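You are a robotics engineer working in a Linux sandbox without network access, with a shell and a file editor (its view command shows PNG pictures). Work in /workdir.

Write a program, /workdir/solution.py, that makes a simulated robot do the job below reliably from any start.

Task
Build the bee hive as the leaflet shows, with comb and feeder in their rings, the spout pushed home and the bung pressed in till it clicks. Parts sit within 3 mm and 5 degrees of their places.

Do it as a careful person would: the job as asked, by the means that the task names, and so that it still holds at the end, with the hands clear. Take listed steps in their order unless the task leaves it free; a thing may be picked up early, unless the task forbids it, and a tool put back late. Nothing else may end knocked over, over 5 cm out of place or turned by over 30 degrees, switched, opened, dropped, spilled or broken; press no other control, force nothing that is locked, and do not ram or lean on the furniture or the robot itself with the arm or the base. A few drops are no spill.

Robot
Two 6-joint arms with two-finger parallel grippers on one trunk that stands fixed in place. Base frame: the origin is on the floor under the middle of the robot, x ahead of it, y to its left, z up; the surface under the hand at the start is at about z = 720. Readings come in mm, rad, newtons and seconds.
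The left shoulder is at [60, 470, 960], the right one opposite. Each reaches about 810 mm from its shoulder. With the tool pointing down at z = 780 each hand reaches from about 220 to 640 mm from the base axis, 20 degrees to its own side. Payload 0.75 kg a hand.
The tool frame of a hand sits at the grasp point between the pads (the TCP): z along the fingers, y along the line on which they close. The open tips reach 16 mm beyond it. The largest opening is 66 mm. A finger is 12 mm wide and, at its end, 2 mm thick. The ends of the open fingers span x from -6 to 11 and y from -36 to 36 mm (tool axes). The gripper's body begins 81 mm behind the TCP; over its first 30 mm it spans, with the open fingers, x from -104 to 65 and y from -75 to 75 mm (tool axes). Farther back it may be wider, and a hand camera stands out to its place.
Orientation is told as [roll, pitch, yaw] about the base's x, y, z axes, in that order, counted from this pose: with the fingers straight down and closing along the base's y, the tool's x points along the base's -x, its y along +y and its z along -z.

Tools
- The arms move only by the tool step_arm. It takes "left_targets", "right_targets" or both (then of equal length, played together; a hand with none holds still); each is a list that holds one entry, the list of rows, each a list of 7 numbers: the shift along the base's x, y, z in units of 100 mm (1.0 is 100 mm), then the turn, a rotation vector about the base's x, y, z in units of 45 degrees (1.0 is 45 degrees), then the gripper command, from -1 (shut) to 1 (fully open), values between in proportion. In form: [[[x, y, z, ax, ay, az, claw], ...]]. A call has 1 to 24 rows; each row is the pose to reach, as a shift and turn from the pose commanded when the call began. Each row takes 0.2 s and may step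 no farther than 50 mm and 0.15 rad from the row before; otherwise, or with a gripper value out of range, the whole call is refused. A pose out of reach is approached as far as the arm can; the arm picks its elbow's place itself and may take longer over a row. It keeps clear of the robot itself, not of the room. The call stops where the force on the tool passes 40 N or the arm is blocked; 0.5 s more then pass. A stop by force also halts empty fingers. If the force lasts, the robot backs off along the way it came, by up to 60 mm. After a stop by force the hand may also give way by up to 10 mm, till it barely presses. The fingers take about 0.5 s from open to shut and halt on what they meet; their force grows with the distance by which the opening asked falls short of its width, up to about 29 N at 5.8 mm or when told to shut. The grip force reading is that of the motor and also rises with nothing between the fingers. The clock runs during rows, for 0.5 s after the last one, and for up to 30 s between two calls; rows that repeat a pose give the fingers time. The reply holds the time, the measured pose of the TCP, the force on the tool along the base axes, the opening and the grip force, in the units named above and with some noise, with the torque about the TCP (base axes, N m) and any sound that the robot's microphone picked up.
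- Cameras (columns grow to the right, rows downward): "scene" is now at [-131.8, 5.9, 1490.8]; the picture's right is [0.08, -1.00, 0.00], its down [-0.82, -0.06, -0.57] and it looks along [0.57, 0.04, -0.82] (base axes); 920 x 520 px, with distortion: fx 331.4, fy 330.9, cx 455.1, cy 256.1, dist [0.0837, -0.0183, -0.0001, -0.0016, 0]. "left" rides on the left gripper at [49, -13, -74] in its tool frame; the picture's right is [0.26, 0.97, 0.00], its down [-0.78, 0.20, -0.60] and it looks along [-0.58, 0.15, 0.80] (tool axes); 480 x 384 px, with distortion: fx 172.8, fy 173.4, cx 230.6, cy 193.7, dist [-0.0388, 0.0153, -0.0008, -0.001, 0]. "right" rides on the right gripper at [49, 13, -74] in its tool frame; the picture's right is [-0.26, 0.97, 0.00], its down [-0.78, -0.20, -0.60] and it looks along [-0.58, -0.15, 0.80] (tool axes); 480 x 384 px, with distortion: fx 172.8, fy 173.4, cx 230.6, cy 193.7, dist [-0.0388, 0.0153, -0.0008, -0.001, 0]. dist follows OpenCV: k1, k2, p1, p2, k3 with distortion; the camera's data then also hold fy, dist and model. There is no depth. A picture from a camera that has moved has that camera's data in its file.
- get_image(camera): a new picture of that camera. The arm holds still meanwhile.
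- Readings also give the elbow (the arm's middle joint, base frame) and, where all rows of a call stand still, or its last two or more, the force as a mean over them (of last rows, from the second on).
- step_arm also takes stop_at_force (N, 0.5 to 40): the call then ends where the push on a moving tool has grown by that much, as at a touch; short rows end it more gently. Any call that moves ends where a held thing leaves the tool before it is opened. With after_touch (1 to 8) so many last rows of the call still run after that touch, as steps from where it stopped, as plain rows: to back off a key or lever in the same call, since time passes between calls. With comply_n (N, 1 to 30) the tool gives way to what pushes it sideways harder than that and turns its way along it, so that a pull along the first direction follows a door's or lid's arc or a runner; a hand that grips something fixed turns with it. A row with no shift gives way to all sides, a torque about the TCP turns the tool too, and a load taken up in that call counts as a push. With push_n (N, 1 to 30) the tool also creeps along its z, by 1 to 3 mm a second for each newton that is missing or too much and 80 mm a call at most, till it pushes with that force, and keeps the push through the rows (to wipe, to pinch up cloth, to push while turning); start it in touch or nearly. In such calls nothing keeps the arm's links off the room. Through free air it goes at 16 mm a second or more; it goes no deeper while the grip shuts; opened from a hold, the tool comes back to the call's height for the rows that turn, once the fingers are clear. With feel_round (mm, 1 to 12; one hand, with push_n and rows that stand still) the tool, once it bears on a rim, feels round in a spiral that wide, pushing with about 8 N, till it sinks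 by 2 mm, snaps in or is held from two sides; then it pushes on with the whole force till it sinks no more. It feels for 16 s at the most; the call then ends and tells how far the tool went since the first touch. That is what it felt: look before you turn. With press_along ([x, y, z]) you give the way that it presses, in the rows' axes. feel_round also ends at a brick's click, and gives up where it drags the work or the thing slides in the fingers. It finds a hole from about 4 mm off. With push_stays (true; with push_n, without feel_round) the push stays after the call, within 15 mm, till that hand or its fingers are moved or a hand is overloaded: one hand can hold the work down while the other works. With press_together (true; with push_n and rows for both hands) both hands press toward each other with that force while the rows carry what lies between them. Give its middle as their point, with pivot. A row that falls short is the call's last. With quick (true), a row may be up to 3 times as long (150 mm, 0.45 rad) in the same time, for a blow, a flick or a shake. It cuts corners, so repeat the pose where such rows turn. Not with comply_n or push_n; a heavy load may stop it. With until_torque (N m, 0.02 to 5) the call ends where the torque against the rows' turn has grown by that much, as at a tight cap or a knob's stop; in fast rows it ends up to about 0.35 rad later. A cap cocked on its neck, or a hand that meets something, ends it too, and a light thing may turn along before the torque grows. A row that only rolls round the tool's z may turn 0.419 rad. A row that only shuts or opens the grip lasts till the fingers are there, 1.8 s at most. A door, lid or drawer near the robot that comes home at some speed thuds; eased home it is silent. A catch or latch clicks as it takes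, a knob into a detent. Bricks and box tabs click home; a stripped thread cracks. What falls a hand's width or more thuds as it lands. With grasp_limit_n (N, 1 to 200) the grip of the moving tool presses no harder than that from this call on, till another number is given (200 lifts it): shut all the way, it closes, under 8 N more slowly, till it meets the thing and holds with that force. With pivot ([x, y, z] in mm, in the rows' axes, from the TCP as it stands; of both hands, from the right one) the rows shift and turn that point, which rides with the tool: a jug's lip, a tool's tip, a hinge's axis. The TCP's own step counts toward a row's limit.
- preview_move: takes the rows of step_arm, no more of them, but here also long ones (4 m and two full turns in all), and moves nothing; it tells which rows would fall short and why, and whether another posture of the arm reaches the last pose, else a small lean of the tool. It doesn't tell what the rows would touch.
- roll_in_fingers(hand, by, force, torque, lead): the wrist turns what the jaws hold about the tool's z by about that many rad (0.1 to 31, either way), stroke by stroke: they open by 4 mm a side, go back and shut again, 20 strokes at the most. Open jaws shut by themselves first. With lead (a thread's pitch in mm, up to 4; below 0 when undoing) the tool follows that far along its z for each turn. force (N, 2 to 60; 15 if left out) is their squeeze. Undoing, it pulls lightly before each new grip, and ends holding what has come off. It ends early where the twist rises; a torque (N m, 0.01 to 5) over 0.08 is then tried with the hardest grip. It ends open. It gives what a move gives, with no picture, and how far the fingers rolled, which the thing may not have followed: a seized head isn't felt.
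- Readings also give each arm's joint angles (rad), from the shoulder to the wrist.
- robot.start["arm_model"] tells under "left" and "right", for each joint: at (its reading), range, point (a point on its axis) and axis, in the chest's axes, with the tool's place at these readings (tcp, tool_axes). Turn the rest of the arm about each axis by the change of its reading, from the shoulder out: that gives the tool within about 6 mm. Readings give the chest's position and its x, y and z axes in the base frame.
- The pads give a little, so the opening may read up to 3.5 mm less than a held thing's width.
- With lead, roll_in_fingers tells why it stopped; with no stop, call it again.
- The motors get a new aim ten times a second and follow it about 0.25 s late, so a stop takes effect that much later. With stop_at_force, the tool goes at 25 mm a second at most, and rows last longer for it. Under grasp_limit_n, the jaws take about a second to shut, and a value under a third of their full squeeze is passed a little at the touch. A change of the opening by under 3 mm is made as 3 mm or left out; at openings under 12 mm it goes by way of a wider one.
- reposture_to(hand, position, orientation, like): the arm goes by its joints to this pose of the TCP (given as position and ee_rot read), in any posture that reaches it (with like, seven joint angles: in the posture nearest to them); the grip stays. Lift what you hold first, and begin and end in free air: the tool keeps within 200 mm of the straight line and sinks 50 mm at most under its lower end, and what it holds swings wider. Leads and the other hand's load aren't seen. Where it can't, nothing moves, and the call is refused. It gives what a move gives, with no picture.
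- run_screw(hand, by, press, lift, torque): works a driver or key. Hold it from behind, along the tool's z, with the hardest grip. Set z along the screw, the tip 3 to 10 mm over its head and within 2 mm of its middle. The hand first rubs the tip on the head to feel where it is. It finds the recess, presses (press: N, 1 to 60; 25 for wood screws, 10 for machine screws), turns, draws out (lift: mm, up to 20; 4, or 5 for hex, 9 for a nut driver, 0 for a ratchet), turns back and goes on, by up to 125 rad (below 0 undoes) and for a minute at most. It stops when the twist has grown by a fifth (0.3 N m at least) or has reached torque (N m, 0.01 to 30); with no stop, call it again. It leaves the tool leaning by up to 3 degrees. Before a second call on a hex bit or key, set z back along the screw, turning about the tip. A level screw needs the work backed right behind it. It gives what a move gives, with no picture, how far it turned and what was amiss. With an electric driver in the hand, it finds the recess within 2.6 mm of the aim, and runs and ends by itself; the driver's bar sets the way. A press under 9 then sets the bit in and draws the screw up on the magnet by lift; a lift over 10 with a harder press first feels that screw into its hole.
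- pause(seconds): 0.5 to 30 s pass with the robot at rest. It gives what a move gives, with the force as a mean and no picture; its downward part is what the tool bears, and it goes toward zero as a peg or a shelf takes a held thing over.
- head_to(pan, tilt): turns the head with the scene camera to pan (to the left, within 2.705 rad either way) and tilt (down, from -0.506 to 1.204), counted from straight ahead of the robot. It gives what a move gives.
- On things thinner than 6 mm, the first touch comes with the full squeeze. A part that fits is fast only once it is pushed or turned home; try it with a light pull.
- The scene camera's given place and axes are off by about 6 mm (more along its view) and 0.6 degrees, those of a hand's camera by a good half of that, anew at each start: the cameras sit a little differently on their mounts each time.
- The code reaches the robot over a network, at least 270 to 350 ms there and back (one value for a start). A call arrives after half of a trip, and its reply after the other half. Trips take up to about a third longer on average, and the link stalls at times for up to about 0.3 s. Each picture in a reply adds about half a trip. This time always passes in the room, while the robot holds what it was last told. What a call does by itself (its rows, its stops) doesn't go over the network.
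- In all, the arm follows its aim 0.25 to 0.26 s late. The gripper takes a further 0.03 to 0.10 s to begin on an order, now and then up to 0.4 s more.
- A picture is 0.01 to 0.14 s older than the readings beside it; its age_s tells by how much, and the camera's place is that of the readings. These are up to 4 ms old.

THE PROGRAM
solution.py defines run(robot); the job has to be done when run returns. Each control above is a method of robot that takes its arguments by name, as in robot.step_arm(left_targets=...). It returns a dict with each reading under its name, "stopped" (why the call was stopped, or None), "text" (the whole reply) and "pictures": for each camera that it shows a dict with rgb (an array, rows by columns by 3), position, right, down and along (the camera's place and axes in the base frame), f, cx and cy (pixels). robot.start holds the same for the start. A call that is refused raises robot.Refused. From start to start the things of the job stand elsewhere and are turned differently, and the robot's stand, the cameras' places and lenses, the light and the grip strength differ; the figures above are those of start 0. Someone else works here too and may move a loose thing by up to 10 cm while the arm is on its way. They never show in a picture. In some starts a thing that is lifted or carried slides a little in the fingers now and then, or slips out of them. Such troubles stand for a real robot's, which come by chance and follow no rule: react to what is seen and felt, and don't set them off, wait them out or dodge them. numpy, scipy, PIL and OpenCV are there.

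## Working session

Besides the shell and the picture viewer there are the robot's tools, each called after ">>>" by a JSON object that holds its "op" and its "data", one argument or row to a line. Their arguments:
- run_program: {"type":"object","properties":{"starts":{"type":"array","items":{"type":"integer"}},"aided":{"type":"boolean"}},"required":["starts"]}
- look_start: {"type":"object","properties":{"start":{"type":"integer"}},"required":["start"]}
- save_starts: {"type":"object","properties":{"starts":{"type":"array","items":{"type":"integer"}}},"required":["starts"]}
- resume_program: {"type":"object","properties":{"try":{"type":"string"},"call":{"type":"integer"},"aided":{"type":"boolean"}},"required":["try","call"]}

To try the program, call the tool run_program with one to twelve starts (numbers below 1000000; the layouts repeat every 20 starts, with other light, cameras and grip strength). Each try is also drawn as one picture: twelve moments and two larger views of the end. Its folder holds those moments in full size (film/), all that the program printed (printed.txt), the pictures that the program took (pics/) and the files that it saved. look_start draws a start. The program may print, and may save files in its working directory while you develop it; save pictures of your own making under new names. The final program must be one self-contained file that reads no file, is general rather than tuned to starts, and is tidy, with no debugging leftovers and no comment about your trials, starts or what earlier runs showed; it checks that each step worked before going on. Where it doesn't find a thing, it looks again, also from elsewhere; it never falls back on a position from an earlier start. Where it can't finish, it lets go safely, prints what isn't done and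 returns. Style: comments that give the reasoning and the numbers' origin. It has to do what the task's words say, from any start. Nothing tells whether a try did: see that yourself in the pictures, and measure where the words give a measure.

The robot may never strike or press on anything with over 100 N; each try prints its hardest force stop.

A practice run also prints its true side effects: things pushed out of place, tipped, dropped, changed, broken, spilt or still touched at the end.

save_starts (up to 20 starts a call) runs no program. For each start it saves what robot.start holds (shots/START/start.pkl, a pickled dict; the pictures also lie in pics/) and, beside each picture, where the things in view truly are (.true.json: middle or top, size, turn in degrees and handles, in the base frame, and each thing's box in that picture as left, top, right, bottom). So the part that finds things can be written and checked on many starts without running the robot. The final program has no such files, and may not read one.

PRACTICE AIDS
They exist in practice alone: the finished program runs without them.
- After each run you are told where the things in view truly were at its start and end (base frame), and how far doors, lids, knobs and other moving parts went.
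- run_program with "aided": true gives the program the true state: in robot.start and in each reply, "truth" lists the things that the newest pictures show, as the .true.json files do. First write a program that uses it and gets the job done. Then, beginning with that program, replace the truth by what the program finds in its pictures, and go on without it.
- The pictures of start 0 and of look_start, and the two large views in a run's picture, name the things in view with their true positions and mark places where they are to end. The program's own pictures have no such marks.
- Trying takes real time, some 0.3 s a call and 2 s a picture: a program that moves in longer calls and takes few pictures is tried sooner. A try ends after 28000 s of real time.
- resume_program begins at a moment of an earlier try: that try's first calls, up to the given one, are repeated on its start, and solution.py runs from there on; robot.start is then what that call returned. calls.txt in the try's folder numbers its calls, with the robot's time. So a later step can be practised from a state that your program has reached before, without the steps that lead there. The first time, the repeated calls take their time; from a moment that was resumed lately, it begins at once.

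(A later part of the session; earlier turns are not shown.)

>>> {"op": "run_program", "data": {
  "starts": [455,456,457,458,459,460,461,462,463,464,465,466]
}}

```text
start 455: the program ran to its end; ended at 941 s after 446 calls; force stops 0; side effects: none; picture: runs/062_start455/film.png
truly, at the start (base frame, mm): hive floor middle [487.0, -39.0, 738.0], turned 60.0 degrees; wax comb middle [596.0, 345.0, 744.0], turned 102.0 degrees; blue brood frame middle [377.0, 354.0, 763.0], turned 82.0 degrees; entrance spout middle [413.0, 171.0, 739.0], turned -95.0 degrees; green riser frame middle [534.0, 182.0, 756.0], turned -71.0 degrees; yellow honey frame middle [569.0, -243.0, 753.0], turned -91.0 degrees; yellow honey frame middle [370.0, -353.0, 753.0], turned -20.0 degrees; orange feeder middle [368.0, -225.0, 742.0], turned 84.0 degrees; hive lid middle [566.0, -403.0, 744.0], turned -91.0 degrees; cork bung middle [343.0, -134.0, 734.0], turned -167.0 degrees; honey board middle [493.0, -322.0, 735.0], turned -91.0 degrees; brood board middle [505.0, 239.0, 735.0], turned -95.0 degrees
truly, at the end (base frame, mm): hive floor middle [416.0, -40.0, 738.0], turned -145.0 degrees; blue brood frame middle [425.0, -52.0, 781.0], turned -145.0 degrees; entrance spout middle [386.0, 5.0, 768.0], turned -146.0 degrees; green riser frame middle [425.0, -52.0, 834.0], turned -145.0 degrees; yellow honey frame middle [426.0, -51.0, 876.0], turned -146.0 degrees; yellow honey frame middle [426.0, -51.0, 916.0], turned 35.0 degrees; hive lid middle [426.0, -51.0, 947.0], turned 35.0 degrees; cork bung middle [426.0, -52.0, 949.0], turned -148.0 degrees; corn mill crank middle [510.0, -729.0, 905.0], turned to -0.0 degrees (shut 0.0, open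 360.0); honey board middle [493.0, -322.0, 735.0], turned -91.0 degrees
truly, parts that move: corn mill crank turns from 0 (shut) to 360 (open) degrees: -0 at the start, -0 to -0 on the way, -0 at the end
Setback: the comb is not where it was
The hive is built.

start 456: the program ran to its end; ended at 1510 s after 579 calls; force stops 0; side effects: none; picture: runs/062_start456/film.png
truly, at the start (base frame, mm): hive floor middle [542.0, 76.0, 738.0], turned -97.0 degrees; wax comb middle [585.0, 377.0, 744.0], turned 110.0 degrees; blue brood frame middle [462.0, 426.0, 763.0], turned 6.0 degrees; entrance spout middle [382.0, 264.0, 739.0], turned -95.0 degrees; green riser frame middle [497.0, 267.0, 756.0], turned 84.0 degrees; yellow honey frame middle [563.0, -100.0, 753.0], turned 157.0 degrees; yellow honey frame middle [390.0, -316.0, 753.0], turned -94.0 degrees; orange feeder middle [415.0, -164.0, 742.0], turned 168.0 degrees; hive lid middle [589.0, -348.0, 742.0], turned -168.0 degrees; cork bung middle [306.0, -128.0, 734.0], turned -55.0 degrees; brood board middle [475.0, 331.0, 735.0], turned -95.0 degrees; honey board middle [505.0, -175.0, 735.0], turned -92.0 degrees
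truly, at the end (base frame, mm): hive floor middle [410.0, 89.0, 738.0], turned -139.0 degrees; blue brood frame middle [420.0, 77.0, 781.0], turned -139.0 degrees; entrance spout middle [375.0, 128.0, 768.0], turned -139.0 degrees; green riser frame middle [421.0, 76.0, 834.0], turned 41.0 degrees; yellow honey frame middle [421.0, 76.0, 876.0], turned -139.0 degrees; yellow honey frame middle [421.0, 76.0, 916.0], turned 41.0 degrees; hive lid middle [421.0, 76.0, 947.0], turned -139.0 degrees; cork bung middle [421.0, 76.0, 949.0], turned -26.0 degrees; corn mill crank middle [510.0, -629.0, 905.0], turned to -0.0 degrees (shut 0.0, open 360.0); brood board middle [475.0, 331.0, 735.0], turned -95.0 degrees
truly, parts that move: corn mill crank turns from 0 (shut) to 360 (open) degrees: -0 at the start, -0 to -0 on the way, -0 at the end
Setback: the green frame slips from the fingers
Setback: the right arm stopped in row 9 (right hand): the held thing left the tool; the commanded pose is now the measured one
Setback: the feeder is nowhere to be seen
Setback: the feeder is not where it was
Setback: the feeder is not where it was
The hive is built.

start 457: the program ran to its end; ended at 926 s after 407 calls; force stops 0; side effects: none; picture: runs/062_start457/film.png
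truly, at the start (base frame, mm): hive floor middle [507.0, -79.0, 738.0], turned 89.0 degrees; wax comb middle [579.0, 233.0, 744.0], turned -5.0 degrees; blue brood frame middle [472.0, 339.0, 763.0], turned 2.0 degrees; entrance spout middle [387.0, 139.0, 739.0], turned -97.0 degrees; green riser frame middle [494.0, 92.0, 756.0], turned -103.0 degrees; yellow honey frame middle [566.0, -299.0, 753.0], turned -90.0 degrees; yellow honey frame middle [386.0, -448.0, 753.0], turned -38.0 degrees; orange feeder middle [646.0, -158.0, 734.0], turned 102.0 degrees; hive lid middle [567.0, -459.0, 744.0], turned -90.0 degrees; cork bung middle [447.0, -191.0, 734.0], turned 49.0 degrees; honey board middle [491.0, -379.0, 735.0], turned -90.0 degrees; brood board middle [483.0, 204.0, 735.0], turned -97.0 degrees
truly, at the end (base frame, mm): hive floor middle [396.0, -80.0, 738.0], turned -141.0 degrees; blue brood frame middle [405.0, -92.0, 781.0], turned -140.0 degrees; entrance spout middle [361.0, -39.0, 768.0], turned -140.0 degrees; green riser frame middle [404.0, -92.0, 834.0], turned -140.0 degrees; yellow honey frame middle [404.0, -93.0, 916.0], turned -140.0 degrees; yellow honey frame middle [404.0, -92.0, 876.0], turned 40.0 degrees; hive lid middle [404.0, -93.0, 947.0], turned 40.0 degrees; cork bung middle [404.0, -94.0, 949.0], turned 21.0 degrees; corn mill crank middle [510.0, -779.0, 905.0], turned to -0.0 degrees (shut 0.0, open 360.0); honey board middle [491.0, -379.0, 735.0], turned -90.0 degrees
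truly, parts that move: corn mill crank turns from 0 (shut) to 360 (open) degrees: -0 at the start, -0 to -0 on the way, -0 at the end
Setback: the bung is not where it was
The hive is built.

start 458: the program ran to its end; ended at 808 s after 367 calls; force stops 0; side effects: none; picture: runs/062_start458/film.png
truly, at the start (base frame, mm): hive floor middle [420.0, -157.0, 738.0], turned 106.0 degrees; wax comb middle [540.0, 239.0, 744.0], turned 83.0 degrees; blue brood frame middle [408.0, 266.0, 763.0], turned 56.0 degrees; entrance spout middle [341.0, 70.0, 739.0], turned -99.0 degrees; green riser frame middle [475.0, 32.0, 756.0], turned -1.0 degrees; yellow honey frame middle [507.0, -368.0, 753.0], turned -91.0 degrees; yellow honey frame middle [348.0, -591.0, 753.0], turned -164.0 degrees; orange feeder middle [296.0, -336.0, 742.0], turned -108.0 degrees; hive lid middle [504.0, -528.0, 744.0], turned -91.0 degrees; cork bung middle [581.0, -207.0, 734.0], turned -175.0 degrees; brood board middle [439.0, 130.0, 735.0], turned -99.0 degrees; honey board middle [430.0, -447.0, 735.0], turned -91.0 degrees
truly, at the end (base frame, mm): hive floor middle [349.0, -148.0, 738.0], turned -153.0 degrees; blue brood frame middle [355.0, -161.0, 781.0], turned -153.0 degrees; entrance spout middle [324.0, -100.0, 768.0], turned -153.0 degrees; green riser frame middle [356.0, -160.0, 834.0], turned -153.0 degrees; yellow honey frame middle [357.0, -160.0, 916.0], turned 27.0 degrees; yellow honey frame middle [356.0, -160.0, 876.0], turned -153.0 degrees; hive lid middle [357.0, -159.0, 947.0], turned 27.0 degrees; cork bung middle [357.0, -159.0, 949.0], turned -135.0 degrees; honey board middle [430.0, -447.0, 735.0], turned -91.0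 degrees; corn mill crank middle [460.0, -829.0, 905.0], turned to -0.0 degrees (shut 0.0, open 360.0)
truly, parts that move: corn mill crank turns from 0 (shut) to 360 (open) degrees: -0 at the start, -0 to -0 on the way, -0 at the end
The hive is built.

start 459: the program ran to its end; ended at 1135 s after 279 calls; force stops 0; side effects: none; picture: runs/062_start459/film.png
truly, at the start (base frame, mm): hive floor middle [541.0, 11.0, 738.0], turned 91.0 degrees; wax comb middle [597.0, 307.0, 744.0], turned -166.0 degrees; blue brood frame middle [427.0, 382.0, 763.0], turned -18.0 degrees; entrance spout middle [399.0, 187.0, 739.0], turned -93.0 degrees; green riser frame middle [560.0, 174.0, 756.0], turned -93.0 degrees; yellow honey frame middle [570.0, -235.0, 753.0], turned -90.0 degrees; yellow honey frame middle [382.0, -481.0, 752.0], turned 135.0 degrees; orange feeder middle [423.0, -94.0, 734.0], turned 43.0 degrees; hive lid middle [569.0, -420.0, 744.0], turned -179.0 degrees; cork bung middle [588.0, -97.0, 734.0], turned 143.0 degrees; honey board middle [495.0, -315.0, 735.0], turned -90.0 degrees; brood board middle [490.0, 258.0, 735.0], turned -93.0 degrees
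truly, at the end (base frame, mm): hive floor middle [403.0, -17.0, 738.0], turned -143.0 degrees; wax comb middle [609.0, 307.0, 744.0], turned -163.0 degrees; blue brood frame middle [427.0, 382.0, 763.0], turned -18.0 degrees; entrance spout middle [399.0, 187.0, 739.0], turned -93.0 degrees; green riser frame middle [561.0, 174.0, 756.0], turned -93.0 degrees; yellow honey frame middle [570.0, -235.0, 753.0], turned -90.0 degrees; yellow honey frame middle [382.0, -481.0, 752.0], turned 135.0 degrees; orange feeder middle [423.0, -212.0, 742.0], turned 43.0 degrees; hive lid middle [569.0, -420.0, 744.0], turned -179.0 degrees; cork bung middle [419.0, -302.0, 742.0], turned 3.0 degrees; corn mill crank middle [510.0, -729.0, 905.0], turned to -0.0 degrees (shut 0.0, open 360.0); honey board middle [495.0, -315.0, 735.0], turned -90.0 degrees
truly, parts that move: corn mill crank turns from 0 (shut) to 360 (open) degrees: -0 at the start, -0 to -0 on the way, -0 at the end; mailer left inner wall turns from 90 (shut) to 0 (open) degrees: 0 at the start, 0 to 0 on the way, 0 at the end
Setback: the fingers missed the comb
Setback: no way to bring the comb to its place
Setback: no way to bring the comb to its place
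Setback: the comb is nowhere to be seen
Setback: the comb is nowhere to be seen
Setback: the comb slips from the fingers
Not done: the comb, the blue frame, the spout, the green frame, the first yellow frame, the second yellow frame, the feeder, the lid, the bung

start 460: the program ran to its end; ended at 943 s after 415 calls; force stops 0; side effects: none; picture: runs/062_start460/film.png
truly, at the start (base frame, mm): hive floor middle [509.0, 53.0, 738.0], turned 38.0 degrees; wax comb middle [582.0, 379.0, 744.0], turned 74.0 degrees; blue brood frame middle [426.0, 515.0, 762.0], turned 117.0 degrees; entrance spout middle [403.0, 266.0, 739.0], turned -92.0 degrees; green riser frame middle [565.0, 257.0, 756.0], turned -92.0 degrees; yellow honey frame middle [556.0, -146.0, 753.0], turned -89.0 degrees; yellow honey frame middle [401.0, -309.0, 753.0], turned -89.0 degrees; orange feeder middle [348.0, 22.0, 734.0], turned -127.0 degrees; hive lid middle [558.0, -346.0, 744.0], turned -101.0 degrees; cork bung middle [333.0, -184.0, 742.0], turned -111.0 degrees; honey board middle [483.0, -227.0, 735.0], turned -89.0 degrees; brood board middle [492.0, 339.0, 735.0], turned -92.0 degrees
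truly, at the end (base frame, mm): hive floor middle [393.0, 69.0, 738.0], turned -133.0 degrees; blue brood frame middle [404.0, 59.0, 781.0], turned -134.0 degrees; entrance spout middle [354.0, 106.0, 768.0], turned -134.0 degrees; green riser frame middle [403.0, 59.0, 834.0], turned -134.0 degrees; yellow honey frame middle [403.0, 59.0, 876.0], turned -134.0 degrees; yellow honey frame middle [402.0, 59.0, 916.0], turned -134.0 degrees; hive lid middle [402.0, 58.0, 947.0], turned 46.0 degrees; cork bung middle [402.0, 58.0, 949.0], turned 67.0 degrees; corn mill crank middle [510.0, -629.0, 905.0], turned to -0.0 degrees (shut 0.0, open 360.0); brood board middle [492.0, 339.0, 735.0], turned -92.0 degrees
truly, parts that move: corn mill crank turns from 0 (shut) to 360 (open) degrees: -0 at the start, -0 to -0 on the way, -0 at the end
Setback: the comb is not seated
The hive is built.

start 461: the program ran to its end; ended at 816 s after 382 calls; force stops 0; side effects: none; picture: runs/062_start461/film.png
truly, at the start (base frame, mm): hive floor middle [513.0, -39.0, 738.0], turned -90.0 degrees; wax comb middle [577.0, 289.0, 744.0], turned 177.0 degrees; blue brood frame middle [421.0, 400.0, 761.0], turned 111.0 degrees; entrance spout middle [379.0, 148.0, 739.0], turned -91.0 degrees; green riser frame middle [513.0, 139.0, 756.0], turned 154.0 degrees; yellow honey frame middle [540.0, -197.0, 753.0], turned 88.0 degrees; yellow honey frame middle [384.0, -314.0, 753.0], turned 95.0 degrees; orange feeder middle [648.0, -96.0, 734.0], turned 117.0 degrees; hive lid middle [426.0, -479.0, 743.0], turned -82.0 degrees; cork bung middle [393.0, -95.0, 734.0], turned -122.0 degrees; honey board middle [488.0, -315.0, 735.0], turned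 -92.0 degrees; brood board middle [468.0, 221.0, 735.0], turned -91.0 degrees
truly, at the end (base frame, mm): hive floor middle [387.0, -29.0, 738.0], turned -150.0 degrees; blue brood frame middle [395.0, -43.0, 781.0], turned -150.0 degrees; entrance spout middle [361.0, 17.0, 768.0], turned -150.0 degrees; green riser frame middle [395.0, -43.0, 834.0], turned -150.0 degrees; yellow honey frame middle [395.0, -43.0, 876.0], turned 29.0 degrees; yellow honey frame middle [395.0, -44.0, 916.0], turned -151.0 degrees; hive lid middle [395.0, -45.0, 947.0], turned 29.0 degrees; cork bung middle [395.0, -45.0, 949.0], turned -123.0 degrees; corn mill crank middle [510.0, -729.0, 905.0], turned to -0.0 degrees (shut 0.0, open 360.0); honey board middle [488.0, -315.0, 735.0], turned -92.0 degrees
truly, parts that move: corn mill crank turns from 0 (shut) to 360 (open) degrees: -0 at the start, -0 to -0 on the way, -0 at the end; mailer right inner wall turns from 90 (shut) to 0 (open) degrees: 0 at the start, 0 to 0 on the way, 0 at the end; mailer right outer wall turns from 90 (shut) to 0 (open) degrees: 0 at the start, 0 to 0 on the way, 0 at the end
The hive is built.

start 462: the program ran to its end; ended at 760 s after 360 calls; force stops 0; side effects: none; picture: runs/062_start462/film.png
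truly, at the start (base frame, mm): hive floor middle [477.0, -47.0, 738.0], turned -110.0 degrees; wax comb middle [585.0, 308.0, 744.0], turned 74.0 degrees; blue brood frame middle [397.0, 325.0, 763.0], turned 44.0 degrees; entrance spout middle [402.0, 201.0, 739.0], turned -97.0 degrees; green riser frame middle [562.0, 177.0, 756.0], turned -97.0 degrees; yellow honey frame middle [553.0, -234.0, 753.0], turned -85.0 degrees; yellow honey frame middle [386.0, -499.0, 752.0], turned 6.0 degrees; orange feeder middle [612.0, -112.0, 734.0], turned -74.0 degrees; hive lid middle [566.0, -393.0, 744.0], turned -85.0 degrees; cork bung middle [393.0, -237.0, 742.0], turned -70.0 degrees; honey board middle [485.0, -320.0, 735.0], turned -85.0 degrees; brood board middle [497.0, 265.0, 735.0], turned -97.0 degrees; corn mill crank middle [510.0, -729.0, 905.0], turned to -0.0 degrees (shut 0.0, open 360.0)
truly, at the end (base frame, mm): hive floor middle [403.0, -20.0, 738.0], turned -144.0 degrees; blue brood frame middle [413.0, -32.0, 781.0], turned -144.0 degrees; entrance spout middle [372.0, 24.0, 768.0], turned -144.0 degrees; green riser frame middle [413.0, -31.0, 834.0], turned -144.0 degrees; yellow honey frame middle [413.0, -31.0, 876.0], turned 36.0 degrees; yellow honey frame middle [413.0, -31.0, 916.0], turned -144.0 degrees; hive lid middle [413.0, -31.0, 947.0], turned 36.0 degrees; cork bung middle [412.0, -31.0, 949.0], turned -109.0 degrees; corn mill crank middle [510.0, -729.0, 905.0], turned to -0.0 degrees (shut 0.0, open 360.0); honey board middle [485.0, -320.0, 735.0], turned -85.0 degrees
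truly, parts that move: corn mill crank turns from 0 (shut) to 360 (open) degrees: -0 at the start, -0 to -0 on the way, -0 at the end
The hive is built.

start 463: the program ran to its end; ended at 889 s after 393 calls; force stops 0; side effects: none; picture: runs/062_start463/film.png
truly, at the start (base frame, mm): hive floor middle [496.0, -38.0, 738.0], turned -20.0 degrees; wax comb middle [564.0, 322.0, 744.0], turned -179.0 degrees; blue brood frame middle [440.0, 357.0, 763.0], turned -118.0 degrees; entrance spout middle [399.0, 191.0, 739.0], turned -90.0 degrees; green riser frame middle [561.0, 186.0, 756.0], turned -90.0 degrees; yellow honey frame middle [566.0, -228.0, 753.0], turned -90.0 degrees; yellow honey frame middle [410.0, -327.0, 753.0], turned -96.0 degrees; orange feeder middle [499.0, -491.0, 734.0], turned -118.0 degrees; hive lid middle [565.0, -388.0, 744.0], turned -90.0 degrees; cork bung middle [375.0, -82.0, 734.0], turned 140.0 degrees; honey board middle [491.0, -307.0, 735.0], turned -90.0 degrees; brood board middle [486.0, 266.0, 735.0], turned -90.0 degrees
truly, at the end (base frame, mm): hive floor middle [403.0, -11.0, 738.0], turned -144.0 degrees; blue brood frame middle [412.0, -24.0, 781.0], turned -144.0 degrees; entrance spout middle [371.0, 32.0, 768.0], turned -144.0 degrees; green riser frame middle [412.0, -24.0, 834.0], turned -144.0 degrees; yellow honey frame middle [412.0, -25.0, 916.0], turned -144.0 degrees; yellow honey frame middle [412.0, -25.0, 876.0], turned 36.0 degrees; hive lid middle [413.0, -25.0, 947.0], turned 36.0 degrees; cork bung middle [413.0, -25.0, 949.0], turned 81.0 degrees; corn mill crank middle [510.0, -729.0, 905.0], turned to -0.0 degrees (shut 0.0, open 360.0)
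truly, parts that move: corn mill crank turns from 0 (shut) to 360 (open) degrees: -0 at the start, -0 to -0 on the way, -0 at the end
Setback: the right arm stopped in row 14 (right hand): the held thing left the tool; the commanded pose is now the measured one
The hive is built.

start 464: the program ran to its end; ended at 882 s after 400 calls; force stops 1, the hardest at 40 N; side effects: none; picture: runs/062_start464/film.png
truly, at the start (base frame, mm): hive floor middle [413.0, -52.0, 738.0], turned 79.0 degrees; wax comb middle [573.0, 292.0, 744.0], turned -175.0 degrees; blue brood frame middle [395.0, 329.0, 763.0], turned 23.0 degrees; entrance spout middle [357.0, 177.0, 739.0], turned -95.0 degrees; green riser frame middle [477.0, 137.0, 756.0], turned -94.0 degrees; yellow honey frame middle [514.0, -255.0, 753.0], turned -173.0 degrees; yellow honey frame middle [356.0, -454.0, 753.0], turned -90.0 degrees; orange feeder middle [370.0, -172.0, 734.0], turned -176.0 degrees; hive lid middle [514.0, -455.0, 744.0], turned -90.0 degrees; cork bung middle [279.0, -101.0, 734.0], turned 81.0 degrees; honey board middle [440.0, -374.0, 735.0], turned -90.0 degrees; bee hive leaflet middle [749.0, -131.0, 853.0], turned -88.0 degrees; brood board middle [451.0, 244.0, 735.0], turned -95.0 degrees
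truly, at the end (base frame, mm): hive floor middle [357.0, -68.0, 738.0], turned -149.0 degrees; blue brood frame middle [365.0, -81.0, 781.0], turned -149.0 degrees; entrance spout middle [329.0, -22.0, 768.0], turned -149.0 degrees; green riser frame middle [365.0, -80.0, 834.0], turned -149.0 degrees; yellow honey frame middle [366.0, -80.0, 916.0], turned -148.0 degrees; yellow honey frame middle [365.0, -80.0, 876.0], turned 31.0 degrees; hive lid middle [366.0, -80.0, 947.0], turned 32.0 degrees; cork bung middle [366.0, -80.0, 949.0], turned 77.0 degrees; corn mill crank middle [460.0, -779.0, 905.0], turned to -0.0 degrees (shut 0.0, open 360.0); honey board middle [440.0, -374.0, 735.0], turned -90.0 degrees
truly, parts that move: corn mill crank turns from 0 (shut) to 360 (open) degrees: -0 at the start, -0 to -0 on the way, -0 at the end
Setback: the right arm stopped in row 1 (right hand): the force on the tool passed its limit at 40 N (the readings are from after the stop); the commanded pose is now the measured one
The hive is built.

start 465: the program ran to its end; ended at 803 s after 378 calls; force stops 0; side effects: none; picture: runs/062_start465/film.png
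truly, at the start (base frame, mm): hive floor middle [498.0, 43.0, 738.0], turned 75.0 degrees; wax comb middle [595.0, 417.0, 744.0], turned -156.0 degrees; blue brood frame middle [400.0, 468.0, 762.0], turned -135.0 degrees; entrance spout middle [401.0, 228.0, 739.0], turned -87.0 degrees; green riser frame middle [538.0, 264.0, 756.0], turned 149.0 degrees; yellow honey frame middle [527.0, -134.0, 753.0], turned 161.0 degrees; yellow honey frame middle [375.0, -378.0, 753.0], turned 118.0 degrees; orange feeder middle [352.0, -78.0, 742.0], turned 75.0 degrees; hive lid middle [563.0, -319.0, 744.0], turned 75.0 degrees; cork bung middle [342.0, -177.0, 742.0], turned 103.0 degrees; honey board middle [493.0, -222.0, 735.0], turned -90.0 degrees; brood board middle [484.0, 308.0, 735.0], turned -87.0 degrees
truly, at the end (base frame, mm): hive floor middle [400.0, 50.0, 738.0], turned -149.0 degrees; blue brood frame middle [409.0, 37.0, 781.0], turned -149.0 degrees; entrance spout middle [374.0, 96.0, 768.0], turned -149.0 degrees; green riser frame middle [409.0, 37.0, 834.0], turned -149.0 degrees; yellow honey frame middle [410.0, 37.0, 876.0], turned -149.0 degrees; yellow honey frame middle [409.0, 37.0, 916.0], turned 31.0 degrees; hive lid middle [410.0, 37.0, 947.0], turned -149.0 degrees; cork bung middle [410.0, 37.0, 949.0], turned 22.0 degrees; corn mill crank middle [510.0, -629.0, 905.0], turned to -0.0 degrees (shut 0.0, open 360.0); brood board middle [484.0, 308.0, 735.0], turned -87.0 degrees
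truly, parts that move: corn mill crank turns from 0 (shut) to 360 (open) degrees: -0 at the start, -0 to -0 on the way, -0 at the end
The hive is built.

start 466: the program ran to its end; ended at 834 s after 383 calls; force stops 0; side effects: none; picture: runs/062_start466/film.png
truly, at the start (base frame, mm): hive floor middle [534.0, -65.0, 738.0], turned -77.0 degrees; wax comb middle [597.0, 294.0, 744.0], turned 86.0 degrees; blue brood frame middle [360.0, 377.0, 762.0], turned 7.0 degrees; entrance spout middle [410.0, 174.0, 739.0], turned -89.0 degrees; green riser frame middle [572.0, 172.0, 756.0], turned -89.0 degrees; yellow honey frame middle [558.0, -261.0, 753.0], turned -94.0 degrees; yellow honey frame middle [389.0, -394.0, 753.0], turned 80.0 degrees; orange feeder middle [346.0, -280.0, 742.0], turned -75.0 degrees; hive lid middle [549.0, -421.0, 744.0], turned -94.0 degrees; cork bung middle [386.0, -99.0, 734.0], turned -8.0 degrees; brood board middle [496.0, 251.0, 735.0], turned -89.0 degrees; honey board middle [479.0, -336.0, 735.0], turned -94.0 degrees
truly, at the end (base frame, mm): hive floor middle [400.0, -28.0, 738.0], turned -145.0 degrees; blue brood frame middle [408.0, -40.0, 781.0], turned -145.0 degrees; entrance spout middle [369.0, 16.0, 768.0], turned -145.0 degrees; green riser frame middle [409.0, -41.0, 834.0], turned -145.0 degrees; yellow honey frame middle [409.0, -41.0, 916.0], turned 35.0 degrees; yellow honey frame middle [409.0, -41.0, 876.0], turned -145.0 degrees; hive lid middle [409.0, -42.0, 947.0], turned 35.0 degrees; cork bung middle [409.0, -42.0, 949.0], turned 52.0 degrees; corn mill crank middle [510.0, -729.0, 905.0], turned to -0.0 degrees (shut 0.0, open 360.0); honey board middle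 [479.0, -336.0, 735.0], turned -94.0 degrees
truly, parts that move: corn mill crank turns from 0 (shut) to 360 (open) degrees: -0 at the start, -0 to -0 on the way, -0 at the end
The hive is built.
```

```bash
cd /workdir; cmp solution.py dev/final_043.py && echo same; cat runs/062_start459/printed.txt; sed -n 60,140p runs/062_start459/calls.txt | awk '{printf "%s:%s:%s ", $1,$2,$4} END{print ""}'; ls runs/062_start459/pics/*.png | xargs -n1 basename | tr '\n' ' '; cat dev/m1.py
```

```text
same
Setback: the fingers missed the comb
Setback: no way to bring the comb to its place
Setback: no way to bring the comb to its place
Setback: the comb is nowhere to be seen
Setback: the comb is nowhere to be seen
Setback: the comb slips from the fingers
Not done: the comb, the blue frame, the spout, the green frame, the first yellow frame, the second yellow frame, the feeder, the lid, the bung
60:150.4:step_arm 61:152.1:step_arm 62:154.0:step_arm 63:157.7:step_arm 64:158.0:get_image 65:164.0:step_arm 66:164.3:get_image 67:166.8:step_arm 68:168.3:step_arm 69:169.7:step_arm 70:171.2:step_arm 71:173.2:step_arm 72:174.8:step_arm 73:180.5:step_arm 74:184.2:step_arm 75:185.8:step_arm 76:187.9:step_arm 77:193.4:step_arm 78:193.7:get_image 79:197.6:step_arm 80:198.1:get_image 81:200.7:step_arm 82:202.2:step_arm 83:204.1:step_arm 84:205.8:step_arm 85:209.4:step_arm 86:210.9:step_arm 87:213.1:step_arm 88:215.7:step_arm 89:216.0:get_image 90:221.1:step_arm 91:221.4:get_image 92:226.4:step_arm 93:226.8:get_image 94:229.1:step_arm 95:231.2:step_arm 96:232.9:step_arm 97:234.3:pause 98:236.0:step_arm 99:238.0:step_arm 100:241.9:step_arm 101:242.3:get_image 102:247.1:step_arm 103:247.5:get_image 104:259.4:step_arm 105:259.8:get_image 106:272.5:step_arm 107:274.5:step_arm 108:274.9:get_image 109:288.2:step_arm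 110:288.6:get_image 111:293.3:step_arm 112:293.7:get_image 113:300.6:step_arm 114:301.0:get_image 115:305.8:step_arm 116:306.1:get_image 117:317.1:step_arm 118:317.4:get_image 119:327.3:step_arm 120:327.6:get_image 121:339.8:step_arm 122:340.3:get_image 123:350.1:step_arm 124:350.7:get_image 125:358.3:step_arm 126:358.7:get_image 127:369.0:step_arm 128:369.4:get_image 129:380.9:step_arm 130:383.1:step_arm 131:383.5:get_image 132:393.6:step_arm 133:393.9:get_image 134:405.7:step_arm 135:406.2:get_image 136:419.9:step_arm 137:420.2:get_image 138:431.4:step_arm 139:431.8:get_image 140:443.5:step_arm 
000_left.png 000_right.png 000_scene.png 002_left.png 003_right.png 007_scene.png 010_left.png 013_left.png 016_left.png 019_left.png 022_left.png 024_left.png 028_right.png 031_right.png 033_right.png 036_right.png 039_right.png 042_right.png 045_scene.png 048_right.png 056_right.png 059_right.png 067_right.png 073_right.png 077_right.png 084_scene.png 086_right.png 101_right.png 103_right.png 114_right.png 116_scene.png 118_left.png 127_scene.png 129_left.png 132_left.png 136_left.png 138_scene.png 140_left.png 142_scene.png 144_left.png 147_left.png 149_left.png 152_left.png 154_scene.png 156_left.png 158_left.png 162_left.png 165_left.png 167_scene.png 169_left.png 172_left.png 174_left.png 177_left.png 180_left.png 183_left.png 186_left.png 189_left.png 191_left.png 194_left.png 197_left.png 199_left.png 201_left.png 204_left.png 207_right.png 209_right.png 212_right.png 216_left.png 220_scene.png 221_scene.png 223_left.png 226_left.png 229_left.png 231_left.png 234_left.png 237_left.png 239_left.png 242_left.png 244_left.png 248_left.png 250_left.png 252_left.png 256_left.png 259_left.png 262_right.png 265_right.png 268_right.png 270_scene.png 271_scene.png 273_left.png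 275_left.png 278_left.png 281_left.png 284_left.png 286_left.png 288_left.png 290_left.png 293_left.png 296_left.png 298_left.png 301_left.png 304_left.png 306_left.png 311_left.png 313_right.png 315_left.png 316_right.png 322_left.png """m1.py BATCH comb|feeder : the hand pictures just before the overviews, the one with the part in its ring"""
import sys,glob,json,os,cv2,numpy as np
batch,what=sys.argv[1:3]; fix=dict(a.split('=') for a in sys.argv[3:]); tiles=[]
for d in sorted(glob.glob(f'/workdir/runs/{batch}_*')):
    fs=sorted(glob.glob(d+'/pics/*.png')); st=d.split('start')[1]
    sc=[i for i,f in enumerate(fs) if f.endswith('scene.png')][1:]
    k=int(fix.get(st,4 if what=='comb' else -2))
    f=fs[sc[k]-1]; im=cv2.imread(f)
    im=cv2.resize(im[0:300,60:420],(360,300)); cv2.putText(im,f'{st} k{k}/{len(sc)} {os.path.basename(f)}',(4,16),0,.5,(255,255,255),1); tiles.append(im)
while len(tiles)%4: tiles.append(tiles[0]*0)
cv2.imwrite('v.png',np.vstack([np.hstack(tiles[i:i+4]) for i in range(0,len(tiles),4)]))
```

View /workdir/runs/062_start459/film.png

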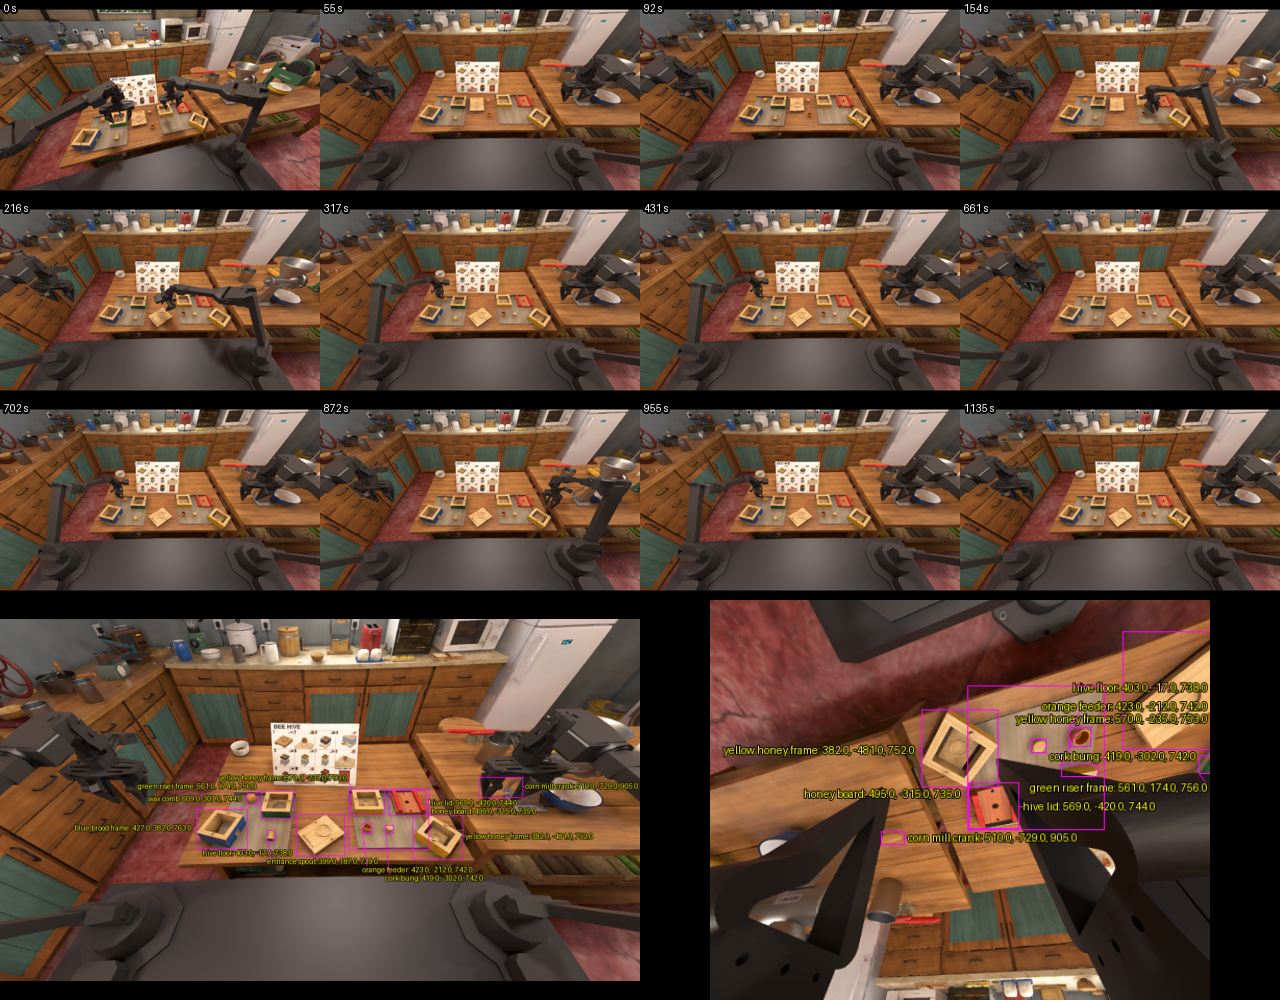

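```bash
cd /workdir/dev; python3 - <<'EOF'
import cv2,numpy as np
d='/workdir/runs/062_start459/pics/'
t=[]
for n in ('013','016','019','129','132','136','140','144','147','149','152','156'):
    im=cv2.imread(d+n+'_left.png'); cv2.putText(im,n,(4,20),0,.7,(255,255,255),2); t.append(im)
cv2.imwrite('v.png',np.vstack([np.hstack(t[i:i+4]) for i in range(0,12,4)]))
EOF
cat ../src/c_vision.py | head -120
```

```text
# ---------------------------------------------------------------- pictures

DIRECTIONS = 12     # edge directions are told apart in steps of 15 degrees
HIDDEN = 0.15       # the evidence granted to an edge that is out of sight, about that of wood grain
BORDER = 60         # px of empty margin round the evidence maps


def geometric_mean(maps, reach):
    return np.prod(maps, 0) ** (1 / len(maps)) if maps else np.zeros((2 * reach + 1,) * 2)


class Picture:
    """A camera's picture and the evidence of edges and colours in it."""

    def __init__(self, camera, data):
        self.camera = camera
        self.rgb = np.asarray(data['rgb'], np.float32)
        self.size = np.array(self.rgb.shape[1::-1])
        self.K = np.array([[data['f'], 0, data['cx']], [0, data['fy'], data['cy']], [0, 0, 1]])
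        self.dist = np.array(data['dist'], float)
        u, _, v = np.linalg.svd(np.array([data['right'], data['down'], data['along']]).T)
        self.told = pose(u @ v, data['position'])
        self.maps = self.cast = None

    def pixels(self, points):
        """Projects points of the camera's frame; those behind it land far outside."""
        xy = points[..., :2] / np.maximum(points[..., 2:], 1e-3)
        x, y = xy[..., 0], xy[..., 1]
        r2 = np.minimum(x * x + y * y, 3)
        k1, k2, p1, p2 = self.dist[:4]
        gain = 1 + k1 * r2 + k2 * r2 * r2
        bent = np.stack([x * gain + 2 * p1 * x * y + p2 * (r2 + 2 * x * x),
                         y * gain + 2 * p2 * x * y + p1 * (r2 + 2 * y * y)], -1)
        return bent * self.K.diagonal()[:2] + self.K[:2, 2]

    def ray(self, uv):
        xy = cv2.undistortPoints(np.reshape(uv, (1, 1, 2)).astype(float), self.K, self.dist)
        return unit(np.r_[xy.ravel(), 1])

    def within(self, uv):
        return ((uv > 3) & (uv < self.size - 4)).all(-1)

    def sample(self, uv):
        uv = uv.astype(np.float32)
        return cv2.remap(self.rgb, uv[..., 0], uv[..., 1], cv2.INTER_CUBIC,
                         borderMode=cv2.BORDER_REPLICATE)

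    def balance(self, guess):
        """Finds the cast, by which the table's tint is off. Gives hue, saturation and brightness without it.

        The cast is the commonest offset near the guess. A view of the whole table
        needs no guess: beside the grey boards the table makes up its redder half.
        """
        log = np.log(cv2.GaussianBlur(self.rgb, (0, 0), 0.6) + 10)
        tints = np.dstack([log[..., 1] - log[..., 0], log[..., 2] - log[..., 0], log.mean(2)])
        table = grid(range(300, 720, 10), range(-600, 600, 10), [TABLE_Z])
        uv = self.pixels(apply(inv(self.told), table))
        u, v = uv[self.within(uv)].astype(int).T
        offsets = tints[v, u] - TABLE_TINT
        if guess is None:
            guess = np.median(offsets[offsets[:, 1] <= np.median(offsets[:, 1])], 0)
        self.cast = guess
        for _ in range(8):
            weight = np.exp(-0.5 * (((offsets - self.cast) / (0.07, 0.15, 0.3)) ** 2).sum(1))
            self.cast = guess + weight @ (offsets - guess) / (weight.sum() + 5)
        a, b, brightness = np.moveaxis(tints - np.float32(self.cast), 2, 0)
        return np.degrees(np.arctan2(b, a)), np.hypot(a, b), brightness

    def prepare(self, cast):
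        """One map of 0 to 1 for each edge direction, then one for each colour."""
        log = cv2.GaussianBlur(np.log(self.rgb + 12), (0, 0), 0.9)
        gx, gy = cv2.Sobel(log, -1, 1, 0) / 8, cv2.Sobel(log, -1, 0, 1) / 8
        xx, xy, yy = (gx * gx).sum(2), (gx * gy).sum(2), (gy * gy).sum(2)
        maps = []
        for a in np.arange(DIRECTIONS) * np.pi / DIRECTIONS:
            c, s = float(np.cos(a)), float(np.sin(a))
            across = np.maximum(xx * c * c + 2 * xy * c * s + yy * s * s, 0)
            edge = np.maximum(np.sqrt(across) - 1.5 * np.sqrt(np.abs(xx + yy - across)), 0)
            maps.append(cv2.GaussianBlur(edge / (edge + 0.05), (0, 0), 0.9))
        shades = self.balance(cast)
        # Where the red is burnt out, hue and saturation tell little.
        trust = np.where(self.rgb[..., 0] > 245, 0.25, 1).astype(np.float32)
        for mean, scatter in COLOURS.values():
            hue, saturation, brightness = ((wrap(shade - m) / s) ** 2 for shade, m, s in zip(shades, mean, scatter))
            off = trust ** 2 * (hue + saturation) + brightness
            maps.append(1 / (1 + (off / 6) ** 2))
        self.maps = np.pad(np.array(maps), ((0, 0), (BORDER, BORDER), (BORDER, BORDER)))

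    def edge_offsets(self, uv, normal, reach):
        """How far along each normal the likeliest edge lies, and its weight."""
        steps = np.arange(-reach - 1, reach + 1.01, 0.5)
        across = uv[:, None] + steps[:, None] * normal[:, None]
        along = (normal[:, ::-1] * (1, -1))[:, None]
        profile = sum(self.sample(across + k * along) for k in (-1, 0, 1)) / 3
        slope, steps = norm(profile[:, 2:] - profile[:, :-2]), steps[2:-2]
        before, middle, after = slope[:, :-2], slope[:, 1:-1], slope[:, 2:]
        peaks = (middle >= before) & (middle > after) & (middle > 3)    # 3: the grain
        merit = peaks * np.sqrt(middle) * np.exp(-(steps / reach) ** 2)
        best = np.arange(len(uv)), merit.argmax(1)
        a, b, c = before[best], middle[best], after[best]
        offset = steps[best[1]] + 0.25 * (a - c) / np.minimum(a - 2 * b + c, -1e-6)
        return np.where(peaks[best], offset, 0), peaks[best] * b / (b + 8)


class Sight:
    """One shape in one picture. Poses are the part's, in the camera's frame."""

    def __init__(self, picture, shape, blockers):
        self.picture, self.shape, self.blockers = picture, shape, blockers

    def shows(self, T, points):
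        seen = apply(T, points)
        return self.picture.within(self.picture.pixels(seen)) & ~self.blockers.hide(seen, 0 * Z)

    def edges(self, T):
        """The edges in view, and their share of those that the part turns to us."""
        rows = self.shape.outline(inv(T)[:3, 3])
        shown = self.shows(T, rows[:, :3])
        return rows[shown], shown.mean() if len(rows) else 0
```

View /workdir/dev/v.png

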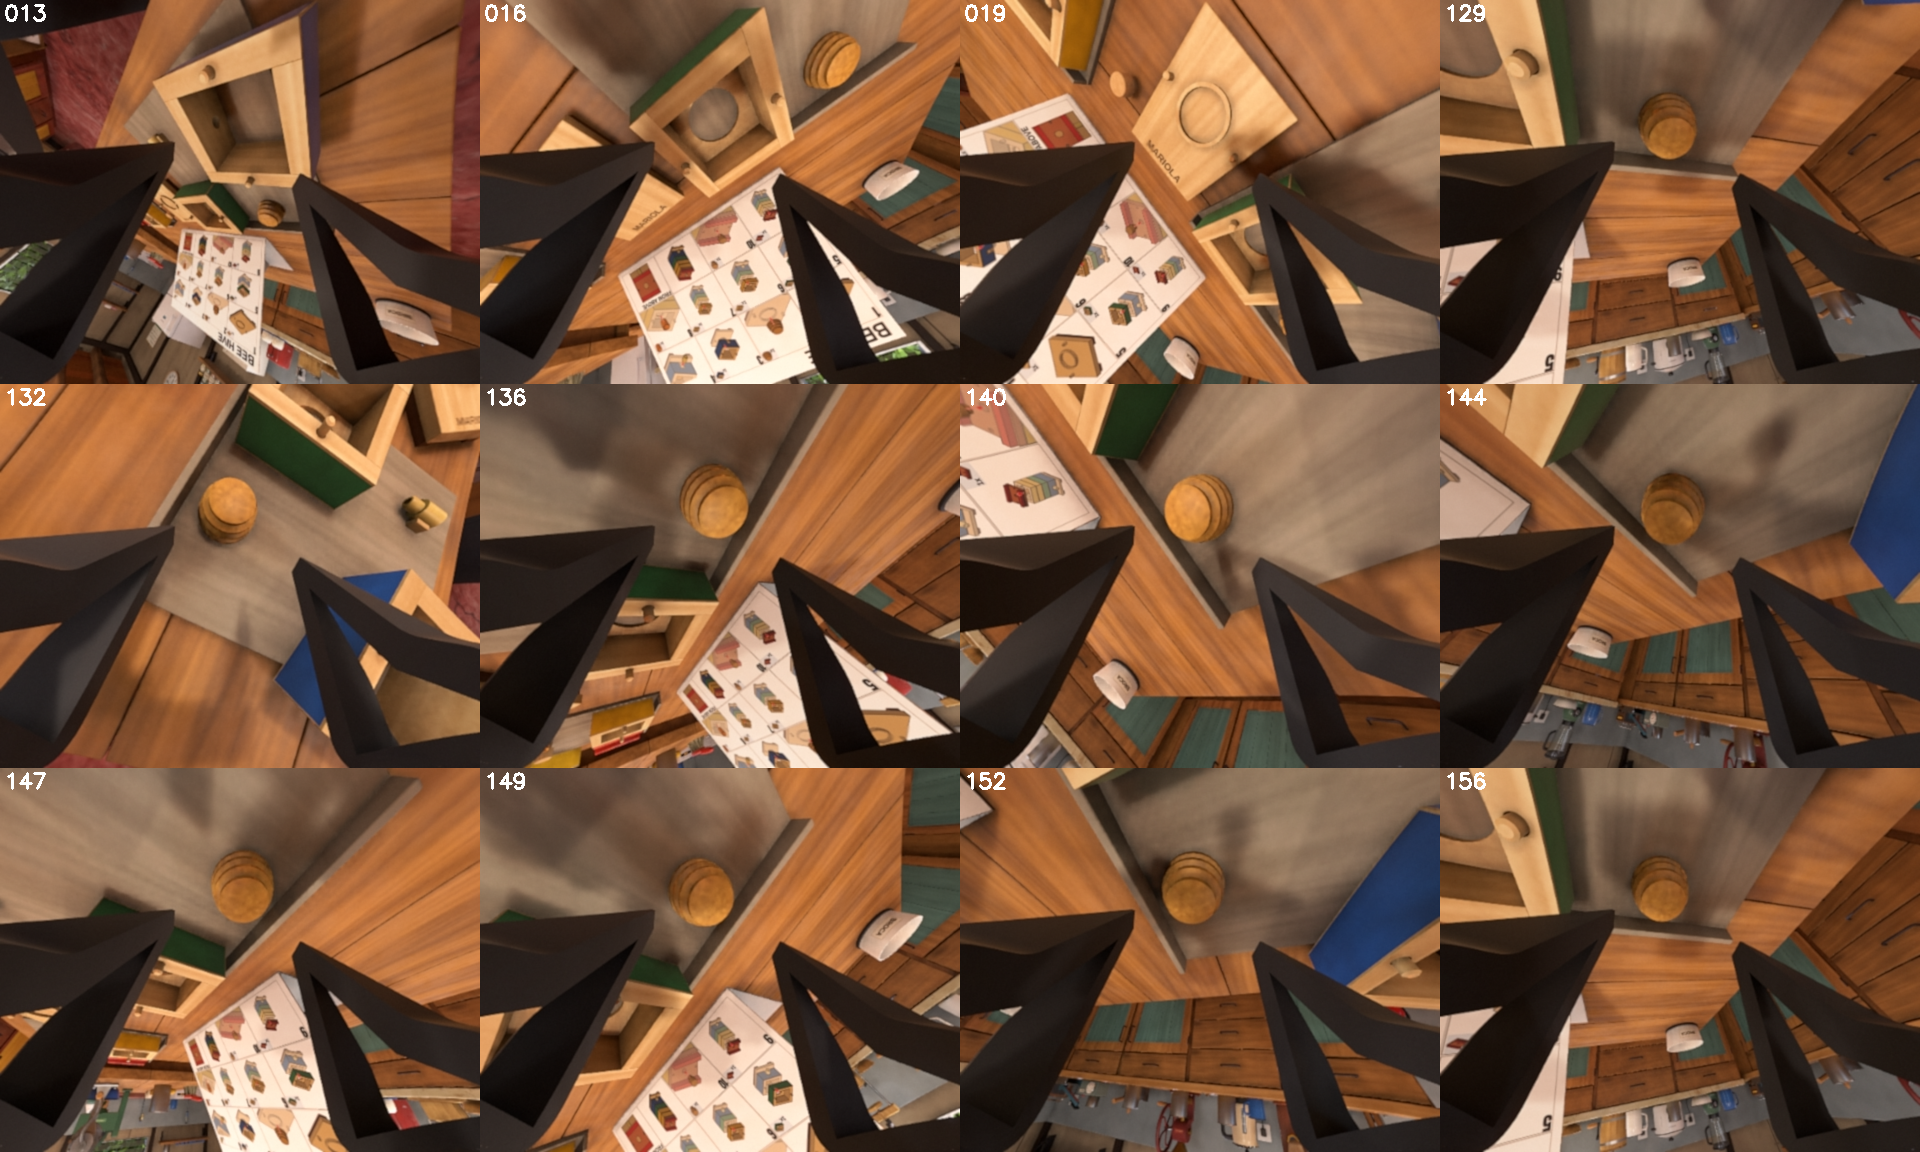

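```bash
cd /workdir/dev; python3 mk.py 3
```

```text
(no output)
```

>>> {"op": "run_program", "data": {
  "starts": [459],
  "aided": true
}}

```text
start 459: the program ran to its end; ended at 301 s after 121 calls; force stops 0; side effects: none; picture: runs/063_start459/film.png
truly, at the start (base frame, mm): hive floor middle [541.0, 11.0, 738.0], turned 91.0 degrees; wax comb middle [597.0, 307.0, 744.0], turned -166.0 degrees; blue brood frame middle [427.0, 382.0, 763.0], turned -18.0 degrees; entrance spout middle [399.0, 187.0, 739.0], turned -93.0 degrees; green riser frame middle [560.0, 174.0, 756.0], turned -93.0 degrees; yellow honey frame middle [570.0, -235.0, 753.0], turned -90.0 degrees; yellow honey frame middle [382.0, -481.0, 752.0], turned 135.0 degrees; orange feeder middle [423.0, -94.0, 734.0], turned 43.0 degrees; hive lid middle [569.0, -420.0, 744.0], turned -179.0 degrees; cork bung middle [588.0, -97.0, 734.0], turned 143.0 degrees; honey board middle [495.0, -315.0, 735.0], turned -90.0 degrees; brood board middle [490.0, 258.0, 735.0], turned -93.0 degrees
truly, at the end (base frame, mm): hive floor middle [405.0, -17.0, 738.0], turned -144.0 degrees; wax comb middle [415.0, -29.0, 762.0], turned 75.0 degrees; blue brood frame middle [427.0, 382.0, 763.0], turned -18.0 degrees; entrance spout middle [399.0, 187.0, 739.0], turned -93.0 degrees; green riser frame middle [560.0, 174.0, 756.0], turned -93.0 degrees; yellow honey frame middle [570.0, -235.0, 753.0], turned -90.0 degrees; yellow honey frame middle [382.0, -481.0, 752.0], turned 135.0 degrees; orange feeder middle [424.0, -213.0, 742.0], turned 43.0 degrees; hive lid middle [569.0, -420.0, 744.0], turned -179.0 degrees; cork bung middle [419.0, -302.0, 742.0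], turned -11.0 degrees; corn mill crank middle [510.0, -729.0, 905.0], turned to -0.0 degrees (shut 0.0, open 360.0); honey board middle [495.0, -315.0, 735.0], turned -90.0 degrees
truly, parts that move: corn mill crank turns from 0 (shut) to 360 (open) degrees: -0 at the start, -0 to -0 on the way, -0 at the end
Setback: the comb is not where it was
real 329 s, cpu 47 s, calls 121 | [117]   miss comb [-0.9  1.   0.4] 0.85
```

```bash
cd /workdir; cp dev/final_043.py solution.py; cd dev; ./n.sh 063_start459 0 140 all | grep -i "comb\|SETBACK\|step\|grip" | head -90
```

```text
[6] === step 0 survey t=10 cpu=11
[16]   track left comb ok met 0.49 sc 0.58 sh 1.00 chi 6 r [5.  2.  3.5] [-1.1 -0.  -2.5]
[33] === step 1 clear_site t=94 cpu=23
[40] grip right (0, 200) 32.70 32.70
[47] grip right (46.2,) 46.70 0.10
[54] grip right (0, 200) 26.20 32.90
[62] grip right (39.7,) 40.00 0.00
[65] === step 2 lay_floor t=163 cpu=29
[70] grip right (0, 200) 58.40 33.10
[73] grip right (66.0,) 66.00 0.00
[81] grip right (0, 200) 59.10 32.40
[83] grip right (66.0,) 66.00 0.10
[88] === step 3 ('comb',) t=221 cpu=32
[88]   miss comb [183.9 337.8 -17.8] 0.03
[88] plan comb left 0.05 G [ 1. -1. 26.] z [ 0.16 -0.06 -0.98] goal [586. 312. 728.]
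[88] plan comb left 0.16 G [ 1. -1. 26.] z [ 0.16 -0.06 -0.98] goal [401. -25. 746.]
[90]   track left comb FAIL met 0.07 sc 0.02 sh 1.00 chi -1
[90]   search left comb [(0.37, [512.0, 298.0, 724.0], 1), (0.29, [510.0, 302.0, 756.0], -1)]
[90]   track left comb ok met 0.40 sc 0.45 sh 0.55 chi 0 r [-2.4  0.7  2.3] [-0.1  0.3  0. ]
[90]   track left comb ok met 0.43 sc 0.38 sh 0.57 chi 10 r [ 2.4 -4.2 11.5] [-5.8 -6.4  0.1]
[90]   track left comb ok met 0.45 sc 0.37 sh 0.62 chi 11 r [-0.5 -3.1 12. ] [-5.1 -6.6 11.9]
[90]   track left comb ok met 0.37 sc 0.36 sh 0.51 chi 1 r [-4.3 -1.5  2.2] [ 0.1  1.1 -3.3]
[90] SETBACK the comb is not where it was
[92] === step 3 ('comb',) t=235 cpu=39
[94]   track left comb ok met 0.42 sc 0.49 sh 1.00 chi 0 r [0.  0.3 2.1] [-0.3  0.2  4.3]
[94]   miss comb [ 88.7 320.6 -17.8] 0.03
[94] plan comb left 0.04 G [ 2. -3. 26.] z [ 0. -0. -1.] goal [490. 296. 728.]
[94] plan comb left 0.36 G [ 3. -5. 24.] z [-0.17  0.3  -0.94] goal [401. -25. 746.]
[96]   track left comb ok met 0.35 sc 0.56 sh 1.00 chi 8 r [ 4.4 -2.   3. ] [-0.6  0.3  2.4]
[100] grip left (0, 200) 44.40 32.80
[102]   track left comb ok met 0.38 sc 0.54 sh 0.96 chi 5 r [1.5 1.3 2.6] [0.5 0.3 1.6]
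[107]   track left comb ok met 0.38 sc 0.47 sh 0.93 chi 1 r [0.3 0.9 1.9] [0.3 0.5 0. ]
[108]   track right comb ok met 0.46 sc 0.54 sh 0.74 chi 1 r [-0.6 -1.3  0.7] [-1.9 -0.1  1.3]
[110]   track right comb ok met 0.49 sc 0.53 sh 0.73 chi 1 r [-0.4  1.8  1.2] [-1.1 -0.2  0.1]
[111]   to_go comb [-0.3 -0.1  1.4]
[112]   to_go comb [-0.3 -0.5 -0.4]
[113]   track right comb ok met 0.46 sc 0.48 sh 0.73 chi 1 r [-1.6 -2.  -0.9] [-0.7  0.1  0.7]
[113]   miss comb [-0.8 -0.1 -0.1] 0.44
[114] grip left (57.9,) 58.20 0.00
[116]   track left comb ok met 0.32 sc 0.51 sh 1.00 chi 1 r [-0.9  1.7  3.5] [1.7 2.3 0.1]
[117]   track right comb ok met 0.45 sc 0.42 sh 0.99 chi 1 r [-0.8 -2.9 -0.6] [-0.4 -1.3 -0.3]
[117]   miss comb [-0.9  1.   0.4] 0.85
```

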